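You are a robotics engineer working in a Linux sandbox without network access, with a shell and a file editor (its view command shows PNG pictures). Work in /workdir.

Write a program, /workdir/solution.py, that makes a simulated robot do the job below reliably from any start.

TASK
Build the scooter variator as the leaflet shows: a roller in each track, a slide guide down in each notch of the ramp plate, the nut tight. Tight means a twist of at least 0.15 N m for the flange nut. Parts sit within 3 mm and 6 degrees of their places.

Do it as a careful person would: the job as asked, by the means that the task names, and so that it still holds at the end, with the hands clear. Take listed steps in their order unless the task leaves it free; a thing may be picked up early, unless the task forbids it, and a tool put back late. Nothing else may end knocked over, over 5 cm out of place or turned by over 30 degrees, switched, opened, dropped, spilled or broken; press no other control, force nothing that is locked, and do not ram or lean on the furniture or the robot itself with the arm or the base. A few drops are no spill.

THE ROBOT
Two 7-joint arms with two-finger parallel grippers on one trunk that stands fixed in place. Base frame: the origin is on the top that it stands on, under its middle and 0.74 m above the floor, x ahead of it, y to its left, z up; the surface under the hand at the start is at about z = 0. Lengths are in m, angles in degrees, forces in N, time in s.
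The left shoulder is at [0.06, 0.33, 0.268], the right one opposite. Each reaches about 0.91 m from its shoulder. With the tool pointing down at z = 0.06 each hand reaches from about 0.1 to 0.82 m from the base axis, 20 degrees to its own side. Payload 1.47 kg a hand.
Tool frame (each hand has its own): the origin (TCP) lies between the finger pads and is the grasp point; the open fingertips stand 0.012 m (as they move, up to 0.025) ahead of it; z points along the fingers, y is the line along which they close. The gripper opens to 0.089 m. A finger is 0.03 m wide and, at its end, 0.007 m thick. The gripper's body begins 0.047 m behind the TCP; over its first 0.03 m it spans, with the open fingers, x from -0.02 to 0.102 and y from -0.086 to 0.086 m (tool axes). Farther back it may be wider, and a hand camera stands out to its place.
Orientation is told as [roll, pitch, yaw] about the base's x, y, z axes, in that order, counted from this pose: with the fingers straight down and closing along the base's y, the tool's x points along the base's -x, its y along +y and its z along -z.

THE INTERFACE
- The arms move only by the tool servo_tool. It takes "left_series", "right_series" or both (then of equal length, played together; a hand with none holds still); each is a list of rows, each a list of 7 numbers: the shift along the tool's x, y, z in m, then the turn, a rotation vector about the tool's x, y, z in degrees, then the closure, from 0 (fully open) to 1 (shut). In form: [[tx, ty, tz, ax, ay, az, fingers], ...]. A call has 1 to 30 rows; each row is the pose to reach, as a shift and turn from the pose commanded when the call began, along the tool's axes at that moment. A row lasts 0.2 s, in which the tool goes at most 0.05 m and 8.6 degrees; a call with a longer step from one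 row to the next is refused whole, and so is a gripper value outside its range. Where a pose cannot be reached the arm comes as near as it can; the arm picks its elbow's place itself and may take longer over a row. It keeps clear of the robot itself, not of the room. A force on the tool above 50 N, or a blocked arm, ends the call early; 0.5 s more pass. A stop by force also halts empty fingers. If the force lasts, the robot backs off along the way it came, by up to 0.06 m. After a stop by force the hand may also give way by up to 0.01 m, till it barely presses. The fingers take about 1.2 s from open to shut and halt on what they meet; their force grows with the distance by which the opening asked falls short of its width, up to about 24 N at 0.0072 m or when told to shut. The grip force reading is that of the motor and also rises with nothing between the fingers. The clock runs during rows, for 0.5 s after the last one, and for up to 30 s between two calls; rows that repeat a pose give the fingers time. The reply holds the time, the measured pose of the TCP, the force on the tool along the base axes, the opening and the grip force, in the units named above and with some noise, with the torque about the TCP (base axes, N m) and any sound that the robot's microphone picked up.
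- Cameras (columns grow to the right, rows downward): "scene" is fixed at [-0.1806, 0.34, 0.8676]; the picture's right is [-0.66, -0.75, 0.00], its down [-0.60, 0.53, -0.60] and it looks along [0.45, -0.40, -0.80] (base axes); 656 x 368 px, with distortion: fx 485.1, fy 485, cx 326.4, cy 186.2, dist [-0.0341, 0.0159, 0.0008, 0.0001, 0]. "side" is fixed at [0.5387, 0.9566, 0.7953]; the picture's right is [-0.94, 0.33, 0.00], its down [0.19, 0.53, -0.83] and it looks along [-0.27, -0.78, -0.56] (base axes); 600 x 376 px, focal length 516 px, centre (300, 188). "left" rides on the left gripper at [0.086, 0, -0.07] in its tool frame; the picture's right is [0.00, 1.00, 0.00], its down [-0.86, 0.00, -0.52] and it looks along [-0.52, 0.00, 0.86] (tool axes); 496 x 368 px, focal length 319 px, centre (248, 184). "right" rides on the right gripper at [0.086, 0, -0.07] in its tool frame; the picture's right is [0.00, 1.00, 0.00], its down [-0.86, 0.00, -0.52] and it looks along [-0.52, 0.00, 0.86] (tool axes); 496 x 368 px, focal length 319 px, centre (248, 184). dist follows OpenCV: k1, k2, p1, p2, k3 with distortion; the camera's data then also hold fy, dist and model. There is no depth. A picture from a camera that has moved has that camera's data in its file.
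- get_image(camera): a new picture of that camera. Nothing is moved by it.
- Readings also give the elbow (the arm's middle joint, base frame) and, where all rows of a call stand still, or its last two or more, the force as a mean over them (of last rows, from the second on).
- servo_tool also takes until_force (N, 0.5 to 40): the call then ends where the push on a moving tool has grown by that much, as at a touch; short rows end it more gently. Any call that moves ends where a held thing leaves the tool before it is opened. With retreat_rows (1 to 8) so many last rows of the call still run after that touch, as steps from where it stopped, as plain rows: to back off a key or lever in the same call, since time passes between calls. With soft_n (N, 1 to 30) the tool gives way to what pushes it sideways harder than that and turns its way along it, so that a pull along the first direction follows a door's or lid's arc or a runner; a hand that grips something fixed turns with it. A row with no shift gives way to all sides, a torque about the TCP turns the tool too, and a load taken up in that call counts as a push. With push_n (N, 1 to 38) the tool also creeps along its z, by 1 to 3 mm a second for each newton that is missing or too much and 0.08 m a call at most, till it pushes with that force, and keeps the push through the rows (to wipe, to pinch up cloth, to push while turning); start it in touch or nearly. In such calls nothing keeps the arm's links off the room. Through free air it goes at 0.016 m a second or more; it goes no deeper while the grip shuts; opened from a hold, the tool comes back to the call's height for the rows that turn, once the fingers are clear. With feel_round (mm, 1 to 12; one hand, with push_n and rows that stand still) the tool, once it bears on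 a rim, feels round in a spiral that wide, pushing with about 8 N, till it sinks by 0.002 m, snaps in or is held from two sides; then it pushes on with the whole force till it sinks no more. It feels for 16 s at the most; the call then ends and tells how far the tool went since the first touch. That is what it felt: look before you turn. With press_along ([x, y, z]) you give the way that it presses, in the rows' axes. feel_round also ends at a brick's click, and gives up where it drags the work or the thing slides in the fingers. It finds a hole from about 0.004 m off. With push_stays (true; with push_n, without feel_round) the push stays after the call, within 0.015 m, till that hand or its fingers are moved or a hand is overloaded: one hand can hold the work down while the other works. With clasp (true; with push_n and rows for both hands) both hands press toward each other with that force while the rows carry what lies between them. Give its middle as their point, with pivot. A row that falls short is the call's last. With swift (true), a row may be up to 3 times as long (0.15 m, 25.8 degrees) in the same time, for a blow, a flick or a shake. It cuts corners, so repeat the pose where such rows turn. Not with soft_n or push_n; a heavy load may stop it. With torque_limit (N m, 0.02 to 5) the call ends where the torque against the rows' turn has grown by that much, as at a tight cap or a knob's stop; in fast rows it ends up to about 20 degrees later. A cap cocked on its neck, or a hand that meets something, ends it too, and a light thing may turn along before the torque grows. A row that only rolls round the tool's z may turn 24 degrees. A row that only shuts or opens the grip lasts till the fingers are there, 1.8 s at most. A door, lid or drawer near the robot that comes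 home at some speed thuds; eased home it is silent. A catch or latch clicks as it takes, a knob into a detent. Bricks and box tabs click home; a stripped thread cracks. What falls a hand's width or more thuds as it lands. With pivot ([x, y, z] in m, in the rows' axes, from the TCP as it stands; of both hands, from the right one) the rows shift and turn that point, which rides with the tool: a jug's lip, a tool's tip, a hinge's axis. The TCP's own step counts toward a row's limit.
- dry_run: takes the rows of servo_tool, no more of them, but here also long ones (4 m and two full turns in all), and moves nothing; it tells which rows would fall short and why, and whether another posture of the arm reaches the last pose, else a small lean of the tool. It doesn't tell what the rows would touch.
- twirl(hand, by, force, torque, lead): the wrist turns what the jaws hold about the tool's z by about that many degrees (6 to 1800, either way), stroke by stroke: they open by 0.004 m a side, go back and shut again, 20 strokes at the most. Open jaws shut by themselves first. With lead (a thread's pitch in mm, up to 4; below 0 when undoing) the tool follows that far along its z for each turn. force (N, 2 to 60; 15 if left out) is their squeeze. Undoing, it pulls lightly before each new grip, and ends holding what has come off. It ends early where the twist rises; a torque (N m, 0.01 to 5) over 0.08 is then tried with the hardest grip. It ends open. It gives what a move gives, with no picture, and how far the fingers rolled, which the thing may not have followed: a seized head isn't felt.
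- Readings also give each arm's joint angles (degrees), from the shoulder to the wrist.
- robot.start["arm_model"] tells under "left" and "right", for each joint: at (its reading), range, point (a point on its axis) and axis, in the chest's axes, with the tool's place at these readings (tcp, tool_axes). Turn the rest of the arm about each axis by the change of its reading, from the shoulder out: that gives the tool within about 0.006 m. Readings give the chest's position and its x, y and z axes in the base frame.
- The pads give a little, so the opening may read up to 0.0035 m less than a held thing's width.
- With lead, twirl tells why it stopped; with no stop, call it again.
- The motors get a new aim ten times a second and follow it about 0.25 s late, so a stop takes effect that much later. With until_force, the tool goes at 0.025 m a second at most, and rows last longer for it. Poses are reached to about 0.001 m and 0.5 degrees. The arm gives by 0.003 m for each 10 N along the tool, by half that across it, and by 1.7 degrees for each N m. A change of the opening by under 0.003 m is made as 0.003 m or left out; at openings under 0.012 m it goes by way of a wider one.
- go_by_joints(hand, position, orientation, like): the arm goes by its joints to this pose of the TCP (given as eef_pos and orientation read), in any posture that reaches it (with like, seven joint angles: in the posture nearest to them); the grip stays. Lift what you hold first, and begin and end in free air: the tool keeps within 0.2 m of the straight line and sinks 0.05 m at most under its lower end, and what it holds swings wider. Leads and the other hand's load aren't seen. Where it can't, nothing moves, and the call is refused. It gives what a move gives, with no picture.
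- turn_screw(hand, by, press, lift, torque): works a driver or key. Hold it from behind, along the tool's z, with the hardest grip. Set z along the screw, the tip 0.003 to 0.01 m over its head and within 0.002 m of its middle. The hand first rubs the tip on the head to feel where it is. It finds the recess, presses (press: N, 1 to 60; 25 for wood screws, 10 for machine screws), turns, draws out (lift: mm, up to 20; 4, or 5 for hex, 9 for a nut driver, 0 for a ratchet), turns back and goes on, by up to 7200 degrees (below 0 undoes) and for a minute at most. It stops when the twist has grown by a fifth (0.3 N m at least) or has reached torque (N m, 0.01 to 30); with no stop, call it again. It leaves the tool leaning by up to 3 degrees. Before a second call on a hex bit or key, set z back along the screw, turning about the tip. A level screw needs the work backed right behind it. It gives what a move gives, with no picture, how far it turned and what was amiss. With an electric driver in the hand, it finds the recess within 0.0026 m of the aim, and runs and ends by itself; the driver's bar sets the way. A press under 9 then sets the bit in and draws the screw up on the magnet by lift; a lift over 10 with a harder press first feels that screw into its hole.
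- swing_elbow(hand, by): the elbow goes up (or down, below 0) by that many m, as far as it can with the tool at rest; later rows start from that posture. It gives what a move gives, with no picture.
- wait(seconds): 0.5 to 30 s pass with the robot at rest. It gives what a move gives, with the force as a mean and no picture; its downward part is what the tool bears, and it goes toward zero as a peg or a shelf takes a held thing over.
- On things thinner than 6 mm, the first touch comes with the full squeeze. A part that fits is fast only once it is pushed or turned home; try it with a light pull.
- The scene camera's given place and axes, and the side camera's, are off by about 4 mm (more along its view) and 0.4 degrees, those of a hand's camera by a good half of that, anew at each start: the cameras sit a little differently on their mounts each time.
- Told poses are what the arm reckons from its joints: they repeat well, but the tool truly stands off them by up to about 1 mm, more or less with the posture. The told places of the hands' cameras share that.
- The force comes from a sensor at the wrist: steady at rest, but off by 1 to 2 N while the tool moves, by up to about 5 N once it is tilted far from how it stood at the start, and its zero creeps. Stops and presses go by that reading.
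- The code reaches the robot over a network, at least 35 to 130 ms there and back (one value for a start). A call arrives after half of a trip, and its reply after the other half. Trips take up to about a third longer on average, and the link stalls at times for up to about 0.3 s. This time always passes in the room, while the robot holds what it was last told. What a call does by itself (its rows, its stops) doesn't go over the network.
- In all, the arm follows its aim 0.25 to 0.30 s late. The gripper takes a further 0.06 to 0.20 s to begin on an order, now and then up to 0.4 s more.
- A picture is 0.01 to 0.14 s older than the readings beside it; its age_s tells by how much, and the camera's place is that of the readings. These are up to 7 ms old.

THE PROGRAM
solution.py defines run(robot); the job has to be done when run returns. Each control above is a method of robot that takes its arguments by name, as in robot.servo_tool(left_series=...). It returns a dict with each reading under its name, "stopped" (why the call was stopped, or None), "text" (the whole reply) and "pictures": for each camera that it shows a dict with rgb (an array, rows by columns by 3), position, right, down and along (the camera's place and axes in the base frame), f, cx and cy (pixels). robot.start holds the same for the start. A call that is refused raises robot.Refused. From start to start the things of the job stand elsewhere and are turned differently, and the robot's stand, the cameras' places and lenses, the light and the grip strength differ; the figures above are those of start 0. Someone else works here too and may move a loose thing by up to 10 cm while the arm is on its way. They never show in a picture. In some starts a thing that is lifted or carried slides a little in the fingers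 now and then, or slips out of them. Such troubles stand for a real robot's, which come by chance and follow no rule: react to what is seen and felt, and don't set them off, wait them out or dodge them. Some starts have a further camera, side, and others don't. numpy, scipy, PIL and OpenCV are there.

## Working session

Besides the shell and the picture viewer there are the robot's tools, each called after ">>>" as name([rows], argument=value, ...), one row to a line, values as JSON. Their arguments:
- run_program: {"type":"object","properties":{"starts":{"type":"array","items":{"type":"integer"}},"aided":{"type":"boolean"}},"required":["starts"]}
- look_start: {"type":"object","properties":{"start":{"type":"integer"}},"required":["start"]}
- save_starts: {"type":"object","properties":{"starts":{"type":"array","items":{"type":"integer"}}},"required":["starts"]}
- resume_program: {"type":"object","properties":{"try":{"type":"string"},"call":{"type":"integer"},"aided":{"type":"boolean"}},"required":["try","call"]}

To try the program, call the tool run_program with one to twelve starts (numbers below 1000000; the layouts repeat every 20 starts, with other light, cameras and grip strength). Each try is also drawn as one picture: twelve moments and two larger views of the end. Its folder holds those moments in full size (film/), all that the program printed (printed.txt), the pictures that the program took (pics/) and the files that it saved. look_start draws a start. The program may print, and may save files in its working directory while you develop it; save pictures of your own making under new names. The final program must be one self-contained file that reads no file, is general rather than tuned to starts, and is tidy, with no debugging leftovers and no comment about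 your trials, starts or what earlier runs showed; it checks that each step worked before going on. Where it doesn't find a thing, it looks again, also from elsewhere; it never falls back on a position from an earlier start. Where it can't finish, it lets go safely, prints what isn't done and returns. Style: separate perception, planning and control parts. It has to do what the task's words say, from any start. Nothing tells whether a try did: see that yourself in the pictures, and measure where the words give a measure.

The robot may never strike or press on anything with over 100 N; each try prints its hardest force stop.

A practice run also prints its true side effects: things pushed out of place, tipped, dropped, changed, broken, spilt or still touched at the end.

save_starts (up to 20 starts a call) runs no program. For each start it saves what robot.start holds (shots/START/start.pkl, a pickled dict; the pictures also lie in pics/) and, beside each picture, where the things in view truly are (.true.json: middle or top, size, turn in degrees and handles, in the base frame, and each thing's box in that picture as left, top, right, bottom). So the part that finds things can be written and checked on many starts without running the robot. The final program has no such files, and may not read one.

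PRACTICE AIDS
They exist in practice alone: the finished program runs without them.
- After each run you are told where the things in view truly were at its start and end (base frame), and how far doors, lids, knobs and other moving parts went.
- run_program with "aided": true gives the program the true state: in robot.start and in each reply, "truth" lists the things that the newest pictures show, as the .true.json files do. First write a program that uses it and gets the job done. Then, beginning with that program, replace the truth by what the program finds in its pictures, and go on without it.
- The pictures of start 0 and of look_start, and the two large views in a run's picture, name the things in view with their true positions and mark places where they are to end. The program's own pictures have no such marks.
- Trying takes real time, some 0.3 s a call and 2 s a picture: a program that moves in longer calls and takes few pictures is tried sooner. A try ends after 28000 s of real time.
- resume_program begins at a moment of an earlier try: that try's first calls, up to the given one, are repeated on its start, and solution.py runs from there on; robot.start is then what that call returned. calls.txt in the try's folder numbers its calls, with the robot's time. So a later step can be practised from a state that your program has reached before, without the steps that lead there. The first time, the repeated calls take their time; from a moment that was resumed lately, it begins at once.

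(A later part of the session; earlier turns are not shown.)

```bash
cd /workdir && ls dev dev/src runs | head -80 && wc -l dev/src/* && cat dev/mk.sh && cat dev/src/1_base.py dev/src/2_models.py
```

```text
dev:
a1.py
c1.py
dbg.py
e1.py
e2.py
e3.py
e4.py
e5.py
e6.py
e7.py
e8.py
e9.py
fitgeo.py
geo.py
hook.py
inhand.py
k0.py
lib0.py
mk.sh
model0.py
mont.py
shim.py
src

dev/src:
1_base.py
2_models.py
3_fit.py
4_find.py
5_bench.py
6_plan.py
7_arm.py
8_job.py

runs:
002_start0
003_start0
004_start0
005_start0
006_start0
007_start0
008_start0
009_start0
010_start0
011_start0
012_start1
012_start4
013_start10
013_start11
013_start2
013_start3
013_start5
013_start6
013_start7
013_start8
013_start9
014_start13
014_start16
014_start18
014_start19
015_start0
015_start12
015_start14
  190 dev/src/1_base.py
  100 dev/src/2_models.py
  182 dev/src/3_fit.py
  154 dev/src/4_find.py
  117 dev/src/5_bench.py
  313 dev/src/6_plan.py
  121 dev/src/7_arm.py
  250 dev/src/8_job.py
 1427 total
#!/bin/bash
cd /workdir; cat dev/src/[1-9]*.py > solution.py
[ "$1" = final ] || cat dev/shim.py dev/hook.py $1 >> solution.py
python3 -c "import solution" && wc -l solution.py
"""Builds the scooter variator: sleeve, six rollers, ramp plate, three slide guides, flange nut.

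Lengths are in m, angles in degrees, forces in N.  The file has four parts:
geometry, perception, planning and control.
"""
import itertools
from dataclasses import dataclass
from functools import cached_property
from operator import itemgetter

import cv2
import numpy as np
from scipy import ndimage
from scipy.spatial.transform import Rotation

# ======================================================================================
# Geometry
# ======================================================================================

DOWN = np.diag([-1.0, 1.0, -1.0])  # tool axes with the fingers straight down, at yaw 0
UP = np.array([0.0, 0.0, 1.0])
second = itemgetter(1)


def wrap(angle, period=360.0):
    return (angle + period / 2) % period - period / 2


def turn(angle, axis="z"):
    return Rotation.from_euler(axis, angle, degrees=True).as_matrix()


def heading(angle):
    return np.array([np.cos(np.radians(angle)), np.sin(np.radians(angle)), 0.0])


def azimuth(vector):
    return float(np.degrees(np.arctan2(vector[1], vector[0])))


def unit(vector):
    return vector / (np.linalg.norm(vector) + 1e-12)


def angle_between(a, b):
    return float(np.degrees(np.arctan2(np.linalg.norm(np.cross(a, b)), a @ b)))


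def swing(a, b):
    """The least rotation that takes the direction a to b."""
    return Rotation.from_rotvec(unit(np.cross(a, b)) * angle_between(a, b), degrees=True).as_matrix()


def flat_distance(a, b):
    return float(np.hypot(a[0] - b[0], a[1] - b[1]))


@dataclass
class Pose:
    """Origin p and axes R (as columns) of a frame."""
    p: np.ndarray
    R: np.ndarray

    @staticmethod
    def level(x, y, z, yaw=0.0):
        return Pose(np.array([x, y, z], float), turn(yaw))

    @staticmethod
    def tool(x, y, z, yaw, pitch=0.0):
        """Fingers down; pitch leans the hand about their closing line, with the camera's side up."""
        return Pose(np.array([x, y, z], float), turn(yaw) @ DOWN @ turn(pitch, "y"))

    def __matmul__(self, other):
        return Pose(self.p + self.R @ other.p, self.R @ other.R)

    def inverse(self):
        return Pose(-self.R.T @ self.p, self.R.T)

    def outward(self, points):
        return points @ self.R.T + self.p

    def inward(self, points):
        return (points - self.p) @ self.R

    def moved(self, twist):
        """Shifted by twist[:3] and turned about its origin by the rotation vector twist[3:]."""
        return Pose(self.p + twist[:3], Rotation.from_rotvec(twist[3:]).as_matrix() @ self.R)

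    def raised(self, rise):
        return Pose(self.p + rise * UP, self.R)

    def at_height(self, z):
        return Pose(np.array([self.p[0], self.p[1], z]), self.R)

    @property
    def yaw(self):
        return azimuth(self.R[:, 1]) - 90.0


def ring(radius, corners=32, phase=0.0):
    angles = np.radians(phase + np.arange(corners) * 360.0 / corners)
    return radius * np.c_[np.cos(angles), np.sin(angles)]


def rectangle(x0, x1, y0, y1):
    return np.array([[x0, y0], [x1, y0], [x1, y1], [x0, y1]])


def repeated(outline, angles):
    return [np.asarray(outline) @ turn(angle)[:2, :2].T for angle in angles]


def block(outline, top):
    """A convex upright obstacle as rows of (outward normal, offset); the outline runs anticlockwise."""
    sides = np.roll(outline, -1, 0) - outline
    normals = sides[:, ::-1] * [1, -1] / np.linalg.norm(sides, axis=1, keepdims=True)
    return np.vstack([np.c_[normals, np.zeros(len(sides)), (normals * outline).sum(1)], [0, 0, 1, top]])


def post(centre, radius, top):
    return block(ring(radius * 1.035, 12) + centre[:2], top)


def placed(outline, pose):
    return outline @ turn(pose.yaw)[:2, :2].T + pose.p[:2]


def hull(points):
    return cv2.convexHull(np.asarray(points, np.float32))[:, 0].astype(float)


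def distances(obstacles, points):
    """Distance from each point to the nearest of the obstacles; below 0 inside one."""
    planes = np.vstack(obstacles)
    firsts = np.cumsum([0] + [len(o) for o in obstacles[:-1]])
    return np.maximum.reduceat(points @ planes[:, :3].T - planes[:, 3], firsts, axis=-1).min(-1)


def gap(obstacles, centres, radii):
    """The least distance between the balls and the obstacles; below 0 where they overlap."""
    return float(np.min(distances(obstacles, centres) - radii))


class Shape:
    """A solid made of upright prisms, each given as (bottom, top, outline, holes...)."""

    def __init__(self, spacing, *prisms):
        self.prisms, points, tangents, flanks = [], [], [], []
        for bottom, top, *outlines in prisms:
            starts = np.vstack(outlines)
            sides = np.vstack([np.roll(o, -1, 0) - o for o in outlines])
            before = np.vstack([o - np.roll(o, 1, 0) for o in outlines])
            self.prisms.append((bottom, top, starts, sides, outlines))
            for start, side, last in zip(starts, sides, before):
                edges = [(np.r_[start, z], np.r_[side, 0.0], np.zeros(4)) for z in (bottom, top)]
                rounded = side @ last > 0.9 * np.linalg.norm(side) * np.linalg.norm(last)
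                edges.append((np.r_[start, bottom], UP * (top - bottom), np.r_[last, side] * rounded))
                for origin, edge, flank in edges:
                    length = np.linalg.norm(edge)
                    count = max(1, round(length / spacing))
                    points += [origin + edge * (i + 0.5) / count for i in range(count)]
                    tangents += [edge / length] * count
                    flanks += [flank] * count
        self.points, self.tangents, self.flanks = map(np.array, (points, tangents, flanks))
        self.radius = np.linalg.norm(self.points, axis=1).max() + spacing

    def edges(self, eye):
        """Edge points with their directions; on round faces only the outline seen from eye."""
        sight, f = self.points - eye, self.flanks
        keep = ((f[:, 0] * sight[:, 1] - f[:, 1] * sight[:, 0])
                * (f[:, 2] * sight[:, 1] - f[:, 3] * sight[:, 0])) <= 0
        return self.points[keep], self.tangents[keep]

    def cast(self, eye, rays):
        """Distance along each unit ray from eye to the solid, inf for a miss."""
        hits = np.full(len(rays), np.inf)
        near = np.flatnonzero(eye @ eye - (rays @ eye) ** 2 < self.radius ** 2)
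        dx, dy, dz = rays[near].T[..., None].astype(np.float32) + np.float32(1e-9)
        for bottom, top, starts, sides, _ in self.prisms:
            (ax, ay), (sx, sy) = (starts - eye[:2]).T.astype(np.float32), sides.T.astype(np.float32)
            across = dx * sy - dy * sx + np.float32(1e-15)
            along, where = (ax * sy - ay * sx) / across, (ax * dy - ay * dx) / across
            crossed = (where >= 0) & (where < 1)
            ends = (bottom - eye[2]) / dz, (top - eye[2]) / dz
            enter, leave = np.maximum(np.minimum(*ends), 0), np.maximum(*ends)
            crossed &= along > enter
            first = np.where(crossed, along, np.inf).min(1)
            first = np.where(crossed.sum(1) % 2 == 1, enter[:, 0], first)
            hits[near] = np.minimum(hits[near], np.where(first < leave[:, 0], first, np.inf))
        return hits


# ---- The things of the job.  Loose parts have their origin at their middle. ------------

LEAFLET_SLOPE, LEAFLET_TOP = 54.0, 0.27
RIBS = (60.0, 180.0, 300.0)
TRACKS = tuple(30.0 + 60.0 * i for i in range(6))


def slotted(back, half_width):
    """Outline of a slide guide, with its slot toward +x."""
    half = [(back, half_width), (0.0065, half_width), (0.0065, 0.0023), (0.0, 0.0023)]
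    return np.array(half + [(x, -y) for x, y in reversed(half)])


def notched_disc():
    arc = [0.0485 * heading(a)[:2] for a in np.linspace(7.1, 112.9, 20)]
    return np.vstack(repeated([(0.0366, -0.006), (0.0366, 0.006)] + arc, (0, 120, 240)))


def track_walls():
    arc = [0.0506 * heading(a)[:2] for a in np.linspace(10.0, 50.0, 6)]
    return repeated([(0.0153, 0.0088)] + arc, TRACKS)


BASE = Shape(0.003, (0.0, 0.008, rectangle(-0.074, 0.074, -0.074, 0.074)))
RIB_SET = Shape(0.001, (0.044, 0.059, *repeated(rectangle(0.043, 0.051, -0.0013, 0.0013), RIBS)))
PULLEY = Shape(0.003,
               (0.0, 0.008, rectangle(-0.074, 0.074, -0.074, 0.074)),
               (0.026, 0.030, ring(0.0624, 64)),
               (0.030, 0.056, ring(0.0538, 64), ring(0.0506, 64)),
               (0.030, 0.044, *track_walls()),
               (0.030, 0.042, ring(0.0175), ring(0.0133)),
               (0.044, 0.059, *repeated(rectangle(0.043, 0.051, -0.0013, 0.0013), RIBS)),
               (0.030, 0.077, ring(0.0055, 16)))


@dataclass(eq=False)
class Kind:
    """A sort of loose part.  Directions are in the part's own frame."""
    name: str
    shape: Shape
    colour: str
    patches: list   # (radius, height) of the patch of that colour that it may show from above
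    rests: list     # (axes, least turn that looks the same) for each way to lie; the first is that of its seat
    ups: list       # directions that may point up in its seat
    closings: list  # directions along which the fingers may close to build it in
    width: float    # between the fingers then
    grip: float     # height of the fingertips over its middle then
    seats: list     # its places, in the pulley's frame

    def underside(self, axes):
        """How far it reaches below its middle with these axes."""
        return -(self.shape.points @ axes[2]).min()


AS_IS, ON_SIDE, UPSIDE_DOWN = np.eye(3), turn(90, "x"), turn(180, "x")
ALL_ROUND = [heading(a) for a in range(0, 360, 15)]

SLEEVE = Kind(
    "sleeve", Shape(0.0015, (-0.0207, 0.0207, ring(0.012), ring(0.0074))),
    colour="dark", patches=[(0.012, 0.041), (0.015, 0.015)], rests=[(AS_IS, 0), (ON_SIDE, 180)],
    ups=[UP, -UP], closings=ALL_ROUND, width=0.024, grip=0.011, seats=[Pose.level(0, 0, 0.029)])
ROLLER = Kind(
    "roller", Shape(0.001, (-0.0073, 0.0073, ring(0.0096)), (-0.0074, 0.0074, ring(0.007))),
    colour="blue", patches=[(0.009, 0.016)], rests=[(ON_SIDE, 180), (AS_IS, 0)],
    ups=ALL_ROUND, closings=[UP, -UP], width=0.015, grip=0.002,
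    seats=[Pose(0.028 * heading(a) + 0.040 * UP, turn(a) @ ON_SIDE) for a in TRACKS])
PLATE = Kind(
    "ramp plate", Shape(0.002, (-0.007, -0.004, notched_disc()), (-0.004, 0.007, ring(0.014), ring(0.0073, 24))),
    colour="grey", patches=[(0.046, 0.003)], rests=[(AS_IS, 120)],
    ups=[UP], closings=ALL_ROUND, width=0.028, grip=-0.002, seats=[Pose.level(0, 0, 0.057, RIBS[0])])
GUIDE = Kind(
    "slide guide", Shape(0.001, (-0.0085, 0.0, slotted(-0.0043, 0.0057)), (0.0, 0.0085, slotted(-0.0065, 0.008))),
    colour="cream", patches=[(0.008, 0.013)],
    rests=[(axes, 360) for axes in (AS_IS, UPSIDE_DOWN, ON_SIDE, ON_SIDE.T, turn(90, "y"), turn(-90, "y"))],
    ups=[UP], closings=ALL_ROUND[6::12], width=0.016, grip=0.002,
    seats=[Pose(0.0418 * heading(a) + 0.053 * UP, turn(a)) for a in RIBS])
NUT = Kind(
    "flange nut", Shape(0.001, (-0.006, -0.004, ring(0.0134), ring(0.006, 24)),
                        (-0.004, 0.006, ring(0.01097, 6, 30.0), ring(0.006, 24))),
    colour="brass", patches=[(0.012, 0.008)], rests=[(AS_IS, 60), (UPSIDE_DOWN, 60), (turn(111, "y"), 360)],
    ups=[UP], closings=ALL_ROUND[::4], width=0.019, grip=-0.0015, seats=[Pose.level(0, 0, 0.070)])
KINDS = (SLEEVE, ROLLER, PLATE, GUIDE, NUT)


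def finger_reach(width):
    """How far the fingertips stand ahead of the TCP at this opening."""
    return np.sqrt(0.055 ** 2 - (width / 2 - 0.009) ** 2) - 0.030


def finger_shape(width):
    """What the two fingers hide from the hand's camera, in the tool frame."""
    tip, y = finger_reach(width), width / 2

    def pair(half_length, thickness):
        return repeated(rectangle(-half_length, half_length, y - 0.0002, y + thickness), (0, 180))

    return Shape(0.01, (tip - 0.07, tip, *pair(0.0165, 0.0078)), (tip - 0.07, tip - 0.007, *pair(0.009, 0.015)),
                 (tip - 0.07, tip - 0.032, *pair(0.018, 0.030)), (tip - 0.07, tip - 0.044, *pair(0.018, 0.060)))
```

```bash
cd /workdir && cat dev/src/3_fit.py dev/src/4_find.py
```

```text
# ======================================================================================
# Perception
# ======================================================================================

class View:
    """A picture with its camera, and the things known to stand in the way."""

    def __init__(self, picture, mount=None, blocks=()):
        self.rgb = np.ascontiguousarray(picture["rgb"])
        self.focal, self.centre = picture["f"], np.array([picture["cx"], picture["cy"]]) - 0.5
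        if picture.get("dist") is not None:
            lens = np.array([[self.focal, 0, self.centre[0]], [0, picture["fy"], self.centre[1]], [0, 0, 1]])
            plain = lens.copy()
            plain[1, 1] = self.focal
            self.rgb = cv2.undistort(self.rgb, lens, np.array(picture["dist"], float), None, plain)
        axes = np.array([picture["right"], picture["down"], picture["along"]], float).T
        self.told = Pose(np.array(picture["position"], float), Rotation.from_matrix(axes).as_matrix())
        self.camera = self.told @ mount if mount else self.told
        self.blocks = list(blocks)
        self.size = np.array(self.rgb.shape[1::-1])

    def project(self, points):
        local = self.camera.inward(points)
        return self.focal * local[..., :2] / np.maximum(local[..., 2:], 1e-3) + self.centre

    def rays(self, pixels):
        local = np.concatenate([(pixels - self.centre) / self.focal, np.ones_like(pixels[..., :1])], -1)
        return local / np.linalg.norm(local, axis=-1, keepdims=True) @ self.camera.R.T

    def on_level(self, pixels, z):
        rays = self.rays(np.asarray(pixels, float))
        return self.camera.p + rays * (z - self.camera.p[2]) / np.minimum(rays[..., 2:], -1e-3)

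    def shows(self, pixels, border=3):
        return ((pixels > border) & (pixels < self.size - 1 - border)).all(-1)

    def depth(self, rays, things):
        depth = np.full(len(rays), np.inf)
        for shape, pose in things:
            depth = np.minimum(depth, shape.cast(pose.inward(self.camera.p), rays @ pose.R))
        return depth

    def sees(self, points, things=()):
        sight = points - self.camera.p
        distance = np.linalg.norm(sight, axis=1)
        free = self.depth(sight / distance[:, None], self.blocks + list(things)) > distance - 0.0004
        return free & self.shows(self.project(points))

    def cover(self, things):
        """Mask of the pixels that the things cover."""
        mask = np.zeros(self.size[::-1], np.uint8)
        for shape, pose in things:
            for bottom, top, _, _, outlines in shape.prisms:
                low, high = ([(16 * self.project(pose.outward(np.c_[o, np.full(len(o), z)]))).astype(np.int32)
                              for o in outlines] for z in (bottom, top))
                walls = [np.stack([a, np.roll(a, 1, 0), np.roll(b, 1, 0), b], 1) for a, b in zip(low, high)]
                for polygons in [low, high] + [[wall] for wall in np.vstack(walls)]:
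                    cv2.fillPoly(mask, polygons, 1, shift=4)
        return mask > 0

    @cached_property
    def colours(self):
        """Masks of the colours that tell the things apart, judged against the green of the table."""
        red, light, blue = cv2.split(np.log(cv2.GaussianBlur(self.rgb.astype(np.float32), None, 0.7) + 4))
        red, blue = red - light, blue - light
        greenness = -np.maximum(red, blue) * (light > 3.5)
        table = greenness >= 0.5 * np.percentile(greenness, 98)
        red, blue = red - np.median(red[table]), blue - np.median(blue[table])
        green = np.hypot(red, blue) < 0.13
        plain = np.where(green, light, np.median(light[table]))
        light = light - ndimage.zoom(ndimage.median_filter(plain[4::8, 4::8], 11), 8, order=1)[:self.size[1], :self.size[0]]
        grey = (abs(red - 0.29) < 0.11) & (abs(blue - 0.13) < 0.1)
        return {"table": green & (light > -0.4), "grey": grey, "dark": grey | green & (light < -0.4) | (light < -0.9),
                "blue": blue > 0.4, "brass": blue < -0.3, "red": (red > 0.55) & (blue > 0.05),
                "wood": (abs(red - 0.53) < 0.12) & (abs(blue + 0.15) < 0.17),
                "cream": (abs(red - 0.31) < 0.12) & (blue > -0.3) & ((blue < 0.03) | (blue < 0.22) & (light > 0.6))}

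    @cached_property
    def gradients(self):
        """Products of the relative colour gradients, at twice the picture's size."""
        image = cv2.resize(self.rgb.astype(np.float32), None, fx=2, fy=2, interpolation=cv2.INTER_CUBIC)
        image = cv2.GaussianBlur(image, None, 1.0)
        level = cv2.GaussianBlur(image.mean(2), None, 6.0)[..., None] + 25.0
        gx, gy = (cv2.Sobel(image, cv2.CV_32F, *order) / (4 * level) for order in ((1, 0), (0, 1)))
        return np.dstack([(gx * gx).mean(2), (gx * gy).mean(2), (gy * gy).mean(2)])

    def contrast(self, pixels, normals):
        """Relative change of colour per pixel across edges with these normals; pixels is (n, m, 2)."""
        xx, xy, yy = cv2.remap(self.gradients, (2 * pixels + 0.5).astype(np.float32), None, cv2.INTER_LINEAR).T
        nx, ny = normals.T
        across = np.maximum(xx * nx * nx + 2 * xy * nx * ny + yy * ny * ny, 0)
        return (across ** 1.5 / (xx + yy + 1e-9)).T

    def edges(self, shape, pose):
        """The shape's edge points that are in sight, their pixels and their normals in the picture."""
        points, tangents = shape.edges(pose.inward(self.camera.p))
        points, tangents = pose.outward(points), tangents @ pose.R.T
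        seen = self.sees(points, [(shape, pose)])
        points, pixels = points[seen], self.project(points[seen])
        along = self.project(points + 1e-4 * tangents[seen]) - pixels
        along /= np.linalg.norm(along, axis=1, keepdims=True) + 1e-12
        return points, pixels, along[:, ::-1] * [1, -1]


def clarity(contrast):
    """How surely there is an edge, from 0 to 1."""
    return contrast ** 2 / (contrast ** 2 + 0.04 ** 2)


def freedoms(shifts=(), turns=()):
    """Twists for refine: each vector is one way to move, as long as the doubt about it."""
    return np.array([np.r_[v, 0, 0, 0] for v in shifts] + [np.r_[0, 0, 0, np.radians(v)] for v in turns])


ON_TABLE = freedoms(0.01 * np.eye(3)[:2], [20 * UP])
MOUNT_DOUBT = np.r_[[0.003] * 3, [np.radians(0.3)] * 3]


def sweep(views, shape, pose, reach, axes=np.eye(3)[:2]):
    """Tries all shifts of pose along two axes, up to reach.  Returns the best pose and its score."""
    pixel = min(np.linalg.norm(pose.p - view.camera.p) / view.focal for view in views)
    steps = np.linspace(-reach, reach, 2 * int(np.ceil(reach / (1.2 * pixel))) + 1)
    shifts = np.array(list(itertools.product(steps, steps))) @ axes
    total, count = np.zeros(len(shifts)), 12
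    for view in views:
        points, pixels, normals = (a[::1 + len(a) // 150] for a in view.edges(shape, pose))
        if len(points):
            slopes = (view.project(points[:, None] + 0.001 * axes) - pixels[:, None]) / 0.001
            total += clarity(view.contrast(pixels[:, None] + shifts @ axes.T @ slopes, normals)).sum(0)
            count += len(points)
    return Pose(pose.p + shifts[total.argmax()], pose.R), total.max() / count


def edge_offsets(view, pixels, normals, span):
    """Distance to the clearest edge near each pixel along its normal, and how clear that edge is."""
    steps = np.arange(-span - 0.5, span + 0.51, 0.5)
    profile = view.contrast(pixels[:, None] + steps[:, None] * normals[:, None], normals)
    left, middle, right = profile[:, :-2], profile[:, 1:-1], profile[:, 2:]
    merit = ((middle >= left) & (middle > right)) * np.sqrt(middle) * np.exp(-0.5 * (steps[1:-1] / span) ** 2)
    best = np.arange(len(pixels)), merit.argmax(1)
    bend = np.minimum(left[best] - 2 * middle[best] + right[best], -1e-9)
    offsets = steps[1:-1][best[1]] + np.clip(0.25 * (left[best] - right[best]) / bend, -0.25, 0.25)
    return offsets, clarity(middle[best]) * (merit[best] > 0)


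def refine(views, shape, pose, twists, spans=(3, 2, 1.5, 1), mount=None):
    """Moves pose along the twists till the shape's edges lie on those in the views.

    With mount, the camera's seat on the hand is fitted too.  Returns pose, score and mount.
    """
    total, score = np.zeros(len(twists) + (6 if mount else 0)), 0.0
    for span in spans:
        rows, offsets, weights = [], [], []
        for view in views:
            points, pixels, normals = view.edges(shape, pose)
            if len(points) < 12:
                continue
            local, slope = view.camera.inward(points), (pixels - view.centre) / view.focal
            gain = view.focal / local[:, 2:] * np.c_[normals, -(normals * slope).sum(1)]
            world = gain @ view.camera.R.T
            row = np.c_[world, np.cross(points - pose.p, world)] @ twists.T
            rows.append(np.c_[row, -np.c_[gain, np.cross(local, gain)] * MOUNT_DOUBT] if mount else row)
            offset, weight = edge_offsets(view, pixels, normals, span)
            offsets.append(offset)
            weights.append(weight)
        if not rows:
            return pose, 0.0, mount
        rows, offsets, weights = np.vstack(rows), np.concatenate(offsets), np.concatenate(weights)
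        step = np.zeros_like(total)
        for tolerance in np.geomspace(span, 0.4, 6):
            weighted = rows.T * (weights / (1 + ((offsets - rows @ step) / tolerance) ** 2))
            step = np.linalg.solve(weighted @ rows + np.eye(len(step)), weighted @ offsets - total)
        total += step
        score = float(np.mean(weights * np.exp(-0.5 * ((offsets - rows @ step) / 0.7) ** 2)))
        pose = pose.moved(step[:len(twists)] @ twists)
        if mount:
            mount = mount @ Pose.level(0, 0, 0).moved(step[-6:] * MOUNT_DOUBT)
            for view in views:
                view.camera = view.told @ mount
    return pose, score, mount


class Overhead:
    """What a set of views shows, as maps from above."""

    def __init__(self, views, x_range, y_range, step=0.002):
        self.views, self.step = views, step
        self.unhidden = [~view.cover(view.blocks) for view in views]
        self.xs, self.ys = np.arange(*x_range, step), np.arange(*y_range, step)

    def share(self, colour, z):
        """For each cell at height z, the share of the views that show this colour there."""
        cells = np.stack(np.meshgrid(self.xs, self.ys, [z], indexing="ij"), -1)[:, :, 0]
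        total = 1e-6
        for view, unhidden in zip(self.views, self.unhidden):
            layers = np.dstack([view.colours[colour] & unhidden, unhidden]).astype(np.float32)
            total = total + cv2.remap(layers, view.project(cells).astype(np.float32), None, cv2.INTER_LINEAR) * [1, 1.001]
        return np.where(total[..., 1] > 0.5, total[..., 0] / total[..., 1], 0).astype(np.float32)

    def points(self, cells):
        return np.c_[self.xs[cells[:, 0]], self.ys[cells[:, 1]]]

    def patches(self, colour, radius, z):
        """(score, middle) of round patches of the colour that stand alone."""
        size = int(2 * radius / self.step)
        reach = np.hypot(*np.mgrid[-size:size + 1, -size:size + 1]) * self.step / radius
        inside, around = reach <= 1, (reach > 1.4) & (reach <= 2)
        response = cv2.filter2D(self.share(colour, z), -1, inside / inside.sum() - around / around.sum())
        peaks = np.argwhere((response > 0.15) & (response == ndimage.maximum_filter(response, 2 * size + 1)))
        return [(float(response[i, j]), np.array([self.xs[i], self.ys[j], z])) for i, j in peaks]


def largest(mask):
    labels, _ = ndimage.label(mask)
    return mask & (labels == np.bincount(labels[mask], minlength=1).argmax())


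@dataclass(eq=False)
class Part:
    kind: Kind
    pose: Pose
    score: float = 1.0

    @property
    def points(self):
        return self.pose.outward(self.kind.shape.points)

    @property
    def up(self):
        """The direction that is to point up in its seat."""
        if self.kind is ROLLER:
            return unit(UP - self.pose.R[:, 2] * self.pose.R[2, 2] + 1e-6 * self.pose.R[:, 0])
        return max((self.pose.R @ up for up in self.kind.ups), key=itemgetter(2))

    @property
    def lean(self):
        return angle_between(self.up, UP)

    def blocks(self):
        """Obstacles that cover it."""
        for bottom, top, corners, *_ in self.kind.shape.prisms:
            points = self.pose.outward(np.vstack([np.c_[corners, np.full(len(corners), z)] for z in (bottom, top)]))
            sides = ring(1.0, 12, azimuth(max(self.pose.R.T, key=lambda axis: np.hypot(*axis[:2]))))
            yield np.vstack([np.c_[sides, np.zeros(12), (points[:, :2] @ sides.T).max(0)], [0, 0, 1, points[:, 2].max()]])


def likeness(views, kind, pose):
    """How well the kind's colour fills its outline at this pose, and no more than that."""
    inside, around = [[0.0]], [[0.0]]
    for view in views:
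        distance = np.linalg.norm(pose.p - view.camera.p)
        steps = np.linspace(-1.4, 1.4, 25) * kind.shape.radius * view.focal / distance
        pixels = view.project(pose.p) + np.array(list(itertools.product(steps, steps)))
        rays = view.rays(pixels)
        depth = view.depth(rays, [(kind.shape, pose)])
        covered = np.isfinite(depth)
        near, wider = (ndimage.binary_dilation(covered.reshape(25, 25), iterations=n).ravel() for n in (1, 3))
        seen = view.shows(pixels) & (view.depth(rays, view.blocks) > np.minimum(depth, distance))
        for chosen, samples in ((covered, inside), (wider & ~near, around)):
            columns, rows = pixels[chosen & seen].round().astype(int).T
            samples.append(view.colours[kind.colour][rows, columns])
    return float(np.concatenate(inside).mean() - np.concatenate(around).mean())


def fitted(views, kind, pose, twists):
    """The part that fits best near the pose, scored by its edges and its colour."""
    pose, score, _ = refine(views, kind.shape, pose, twists)
    return Part(kind, pose, float(score * np.sqrt(np.clip(likeness(views, kind, pose), 0.1, 1))))


def triangulate(views, shape, pose, reach):
    """Seeks the shape in each view alone.  Returns the pose where the lines of sight meet, and a score."""
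    matrix, vector, scores = 0.02 * np.outer(UP, UP), 0.02 * pose.p[2] * UP, []
    for view in views:
        found, score = sweep([view], shape, pose, reach)
        sight = unit(found.p - view.camera.p)
        across = score * (np.eye(3) - np.outer(sight, sight))
        matrix, vector = matrix + across, vector + across @ found.p
        scores.append(score)
    return Pose(np.linalg.solve(matrix + 1e-6 * np.eye(3), vector + 1e-6 * pose.p), pose.R), np.mean(scores)


def locate(views, kind, point, floor, reach=0.01, step=15):
    """The loose part near the point, lying in whatever way matches the views best."""
    views = [view for view in views if view.sees(point[None] + UP * 0.01).any()] or views[-1:]
    twists = ON_TABLE if len(views) == 1 else np.vstack([ON_TABLE, freedoms([0.002 * UP], 4 * np.eye(3)[:2])])
    options = []
    for axes, period in kind.rests:
        middle = np.r_[point[:2], floor + kind.underside(axes)]
        options += [triangulate(views, kind.shape, Pose(middle, turn(yaw) @ axes), reach)
                    for yaw in np.arange(0, period or 1, min(step, 0.2 / kind.shape.radius))]
    parts = [fitted(views, kind, pose, twists) for pose, _ in sorted(options, key=second)[-8:]]
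    for part in parts:
        part.score /= 1 + (max(abs(part.points[:, 2].min() - floor) - 0.003, 0) / 0.02) ** 2
    return max(parts, key=lambda part: part.score)


def settle(view, part, floor):
    """A part that stands about right is taken to stand level, and is placed by this view alone."""
    pose = part.pose
    if part.lean < (8 if part.kind is not PLATE else 2):
        pose = Pose(pose.p, swing(part.up, UP) @ pose.R)
        resting = floor + part.kind.underside(pose.R)
        pose = pose.at_height(resting if abs(pose.p[2] - resting) < 0.003 else pose.p[2])
    return fitted([view], part.kind, pose, ON_TABLE)


def calibrate(views, pulley):
    """From views all round the pulley: its pose, the fit's score and the camera's true seat on the hand."""
    anywhere = freedoms(0.01 * np.eye(3), [UP])
    seen = [refine([view], PULLEY, sweep([view], PULLEY, pulley, 0.016)[0], anywhere, (4, 3, 2, 1.5))[0].p
            for view in views]
    pulley = Pose(np.mean(seen, 0) * [1, 1, 0], pulley.R)
    mount = Pose(np.median([(pulley.p - p) @ view.told.R for p, view in zip(seen, views)], 0), np.eye(3))
    for view in views:
        view.camera = view.told @ mount
    return refine(views, PULLEY, pulley, ON_TABLE, (4, 3, 2, 1.5, 1, 1), mount)


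def refit_held(view, held, tool):
    """The held part as the hand's camera sees it; its pose is in the tool frame."""
    x, y, z = tool.R.T
    shape, spin = held.kind.shape, (5 if held.kind is PLATE else 0.1) * z
    start, _ = sweep([view], shape, tool @ held.pose, 0.005, np.array([x, 0.05 * y]))
    pose, score, _ = refine([view], shape, start, freedoms([0.003 * x, 0.0001 * y], [spin]))
    return Part(held.kind, tool.inverse() @ pose, score)


def refit_seated(views, kind, seat):
    """The part that shows at or near this place."""
    start, _ = triangulate(views, kind.shape, seat, 0.003)
    starts = [Pose(start.p, turn(yaw) @ seat.R) for yaw in ((0, 15, 30, 45) if kind is NUT else (0,))]
    twists = freedoms(np.diag([0.002, 0.002, 0.001]), np.diag([1, 1, 5]))
    return max((fitted(views, kind, pose, twists) for pose in starts), key=lambda part: part.score)
```

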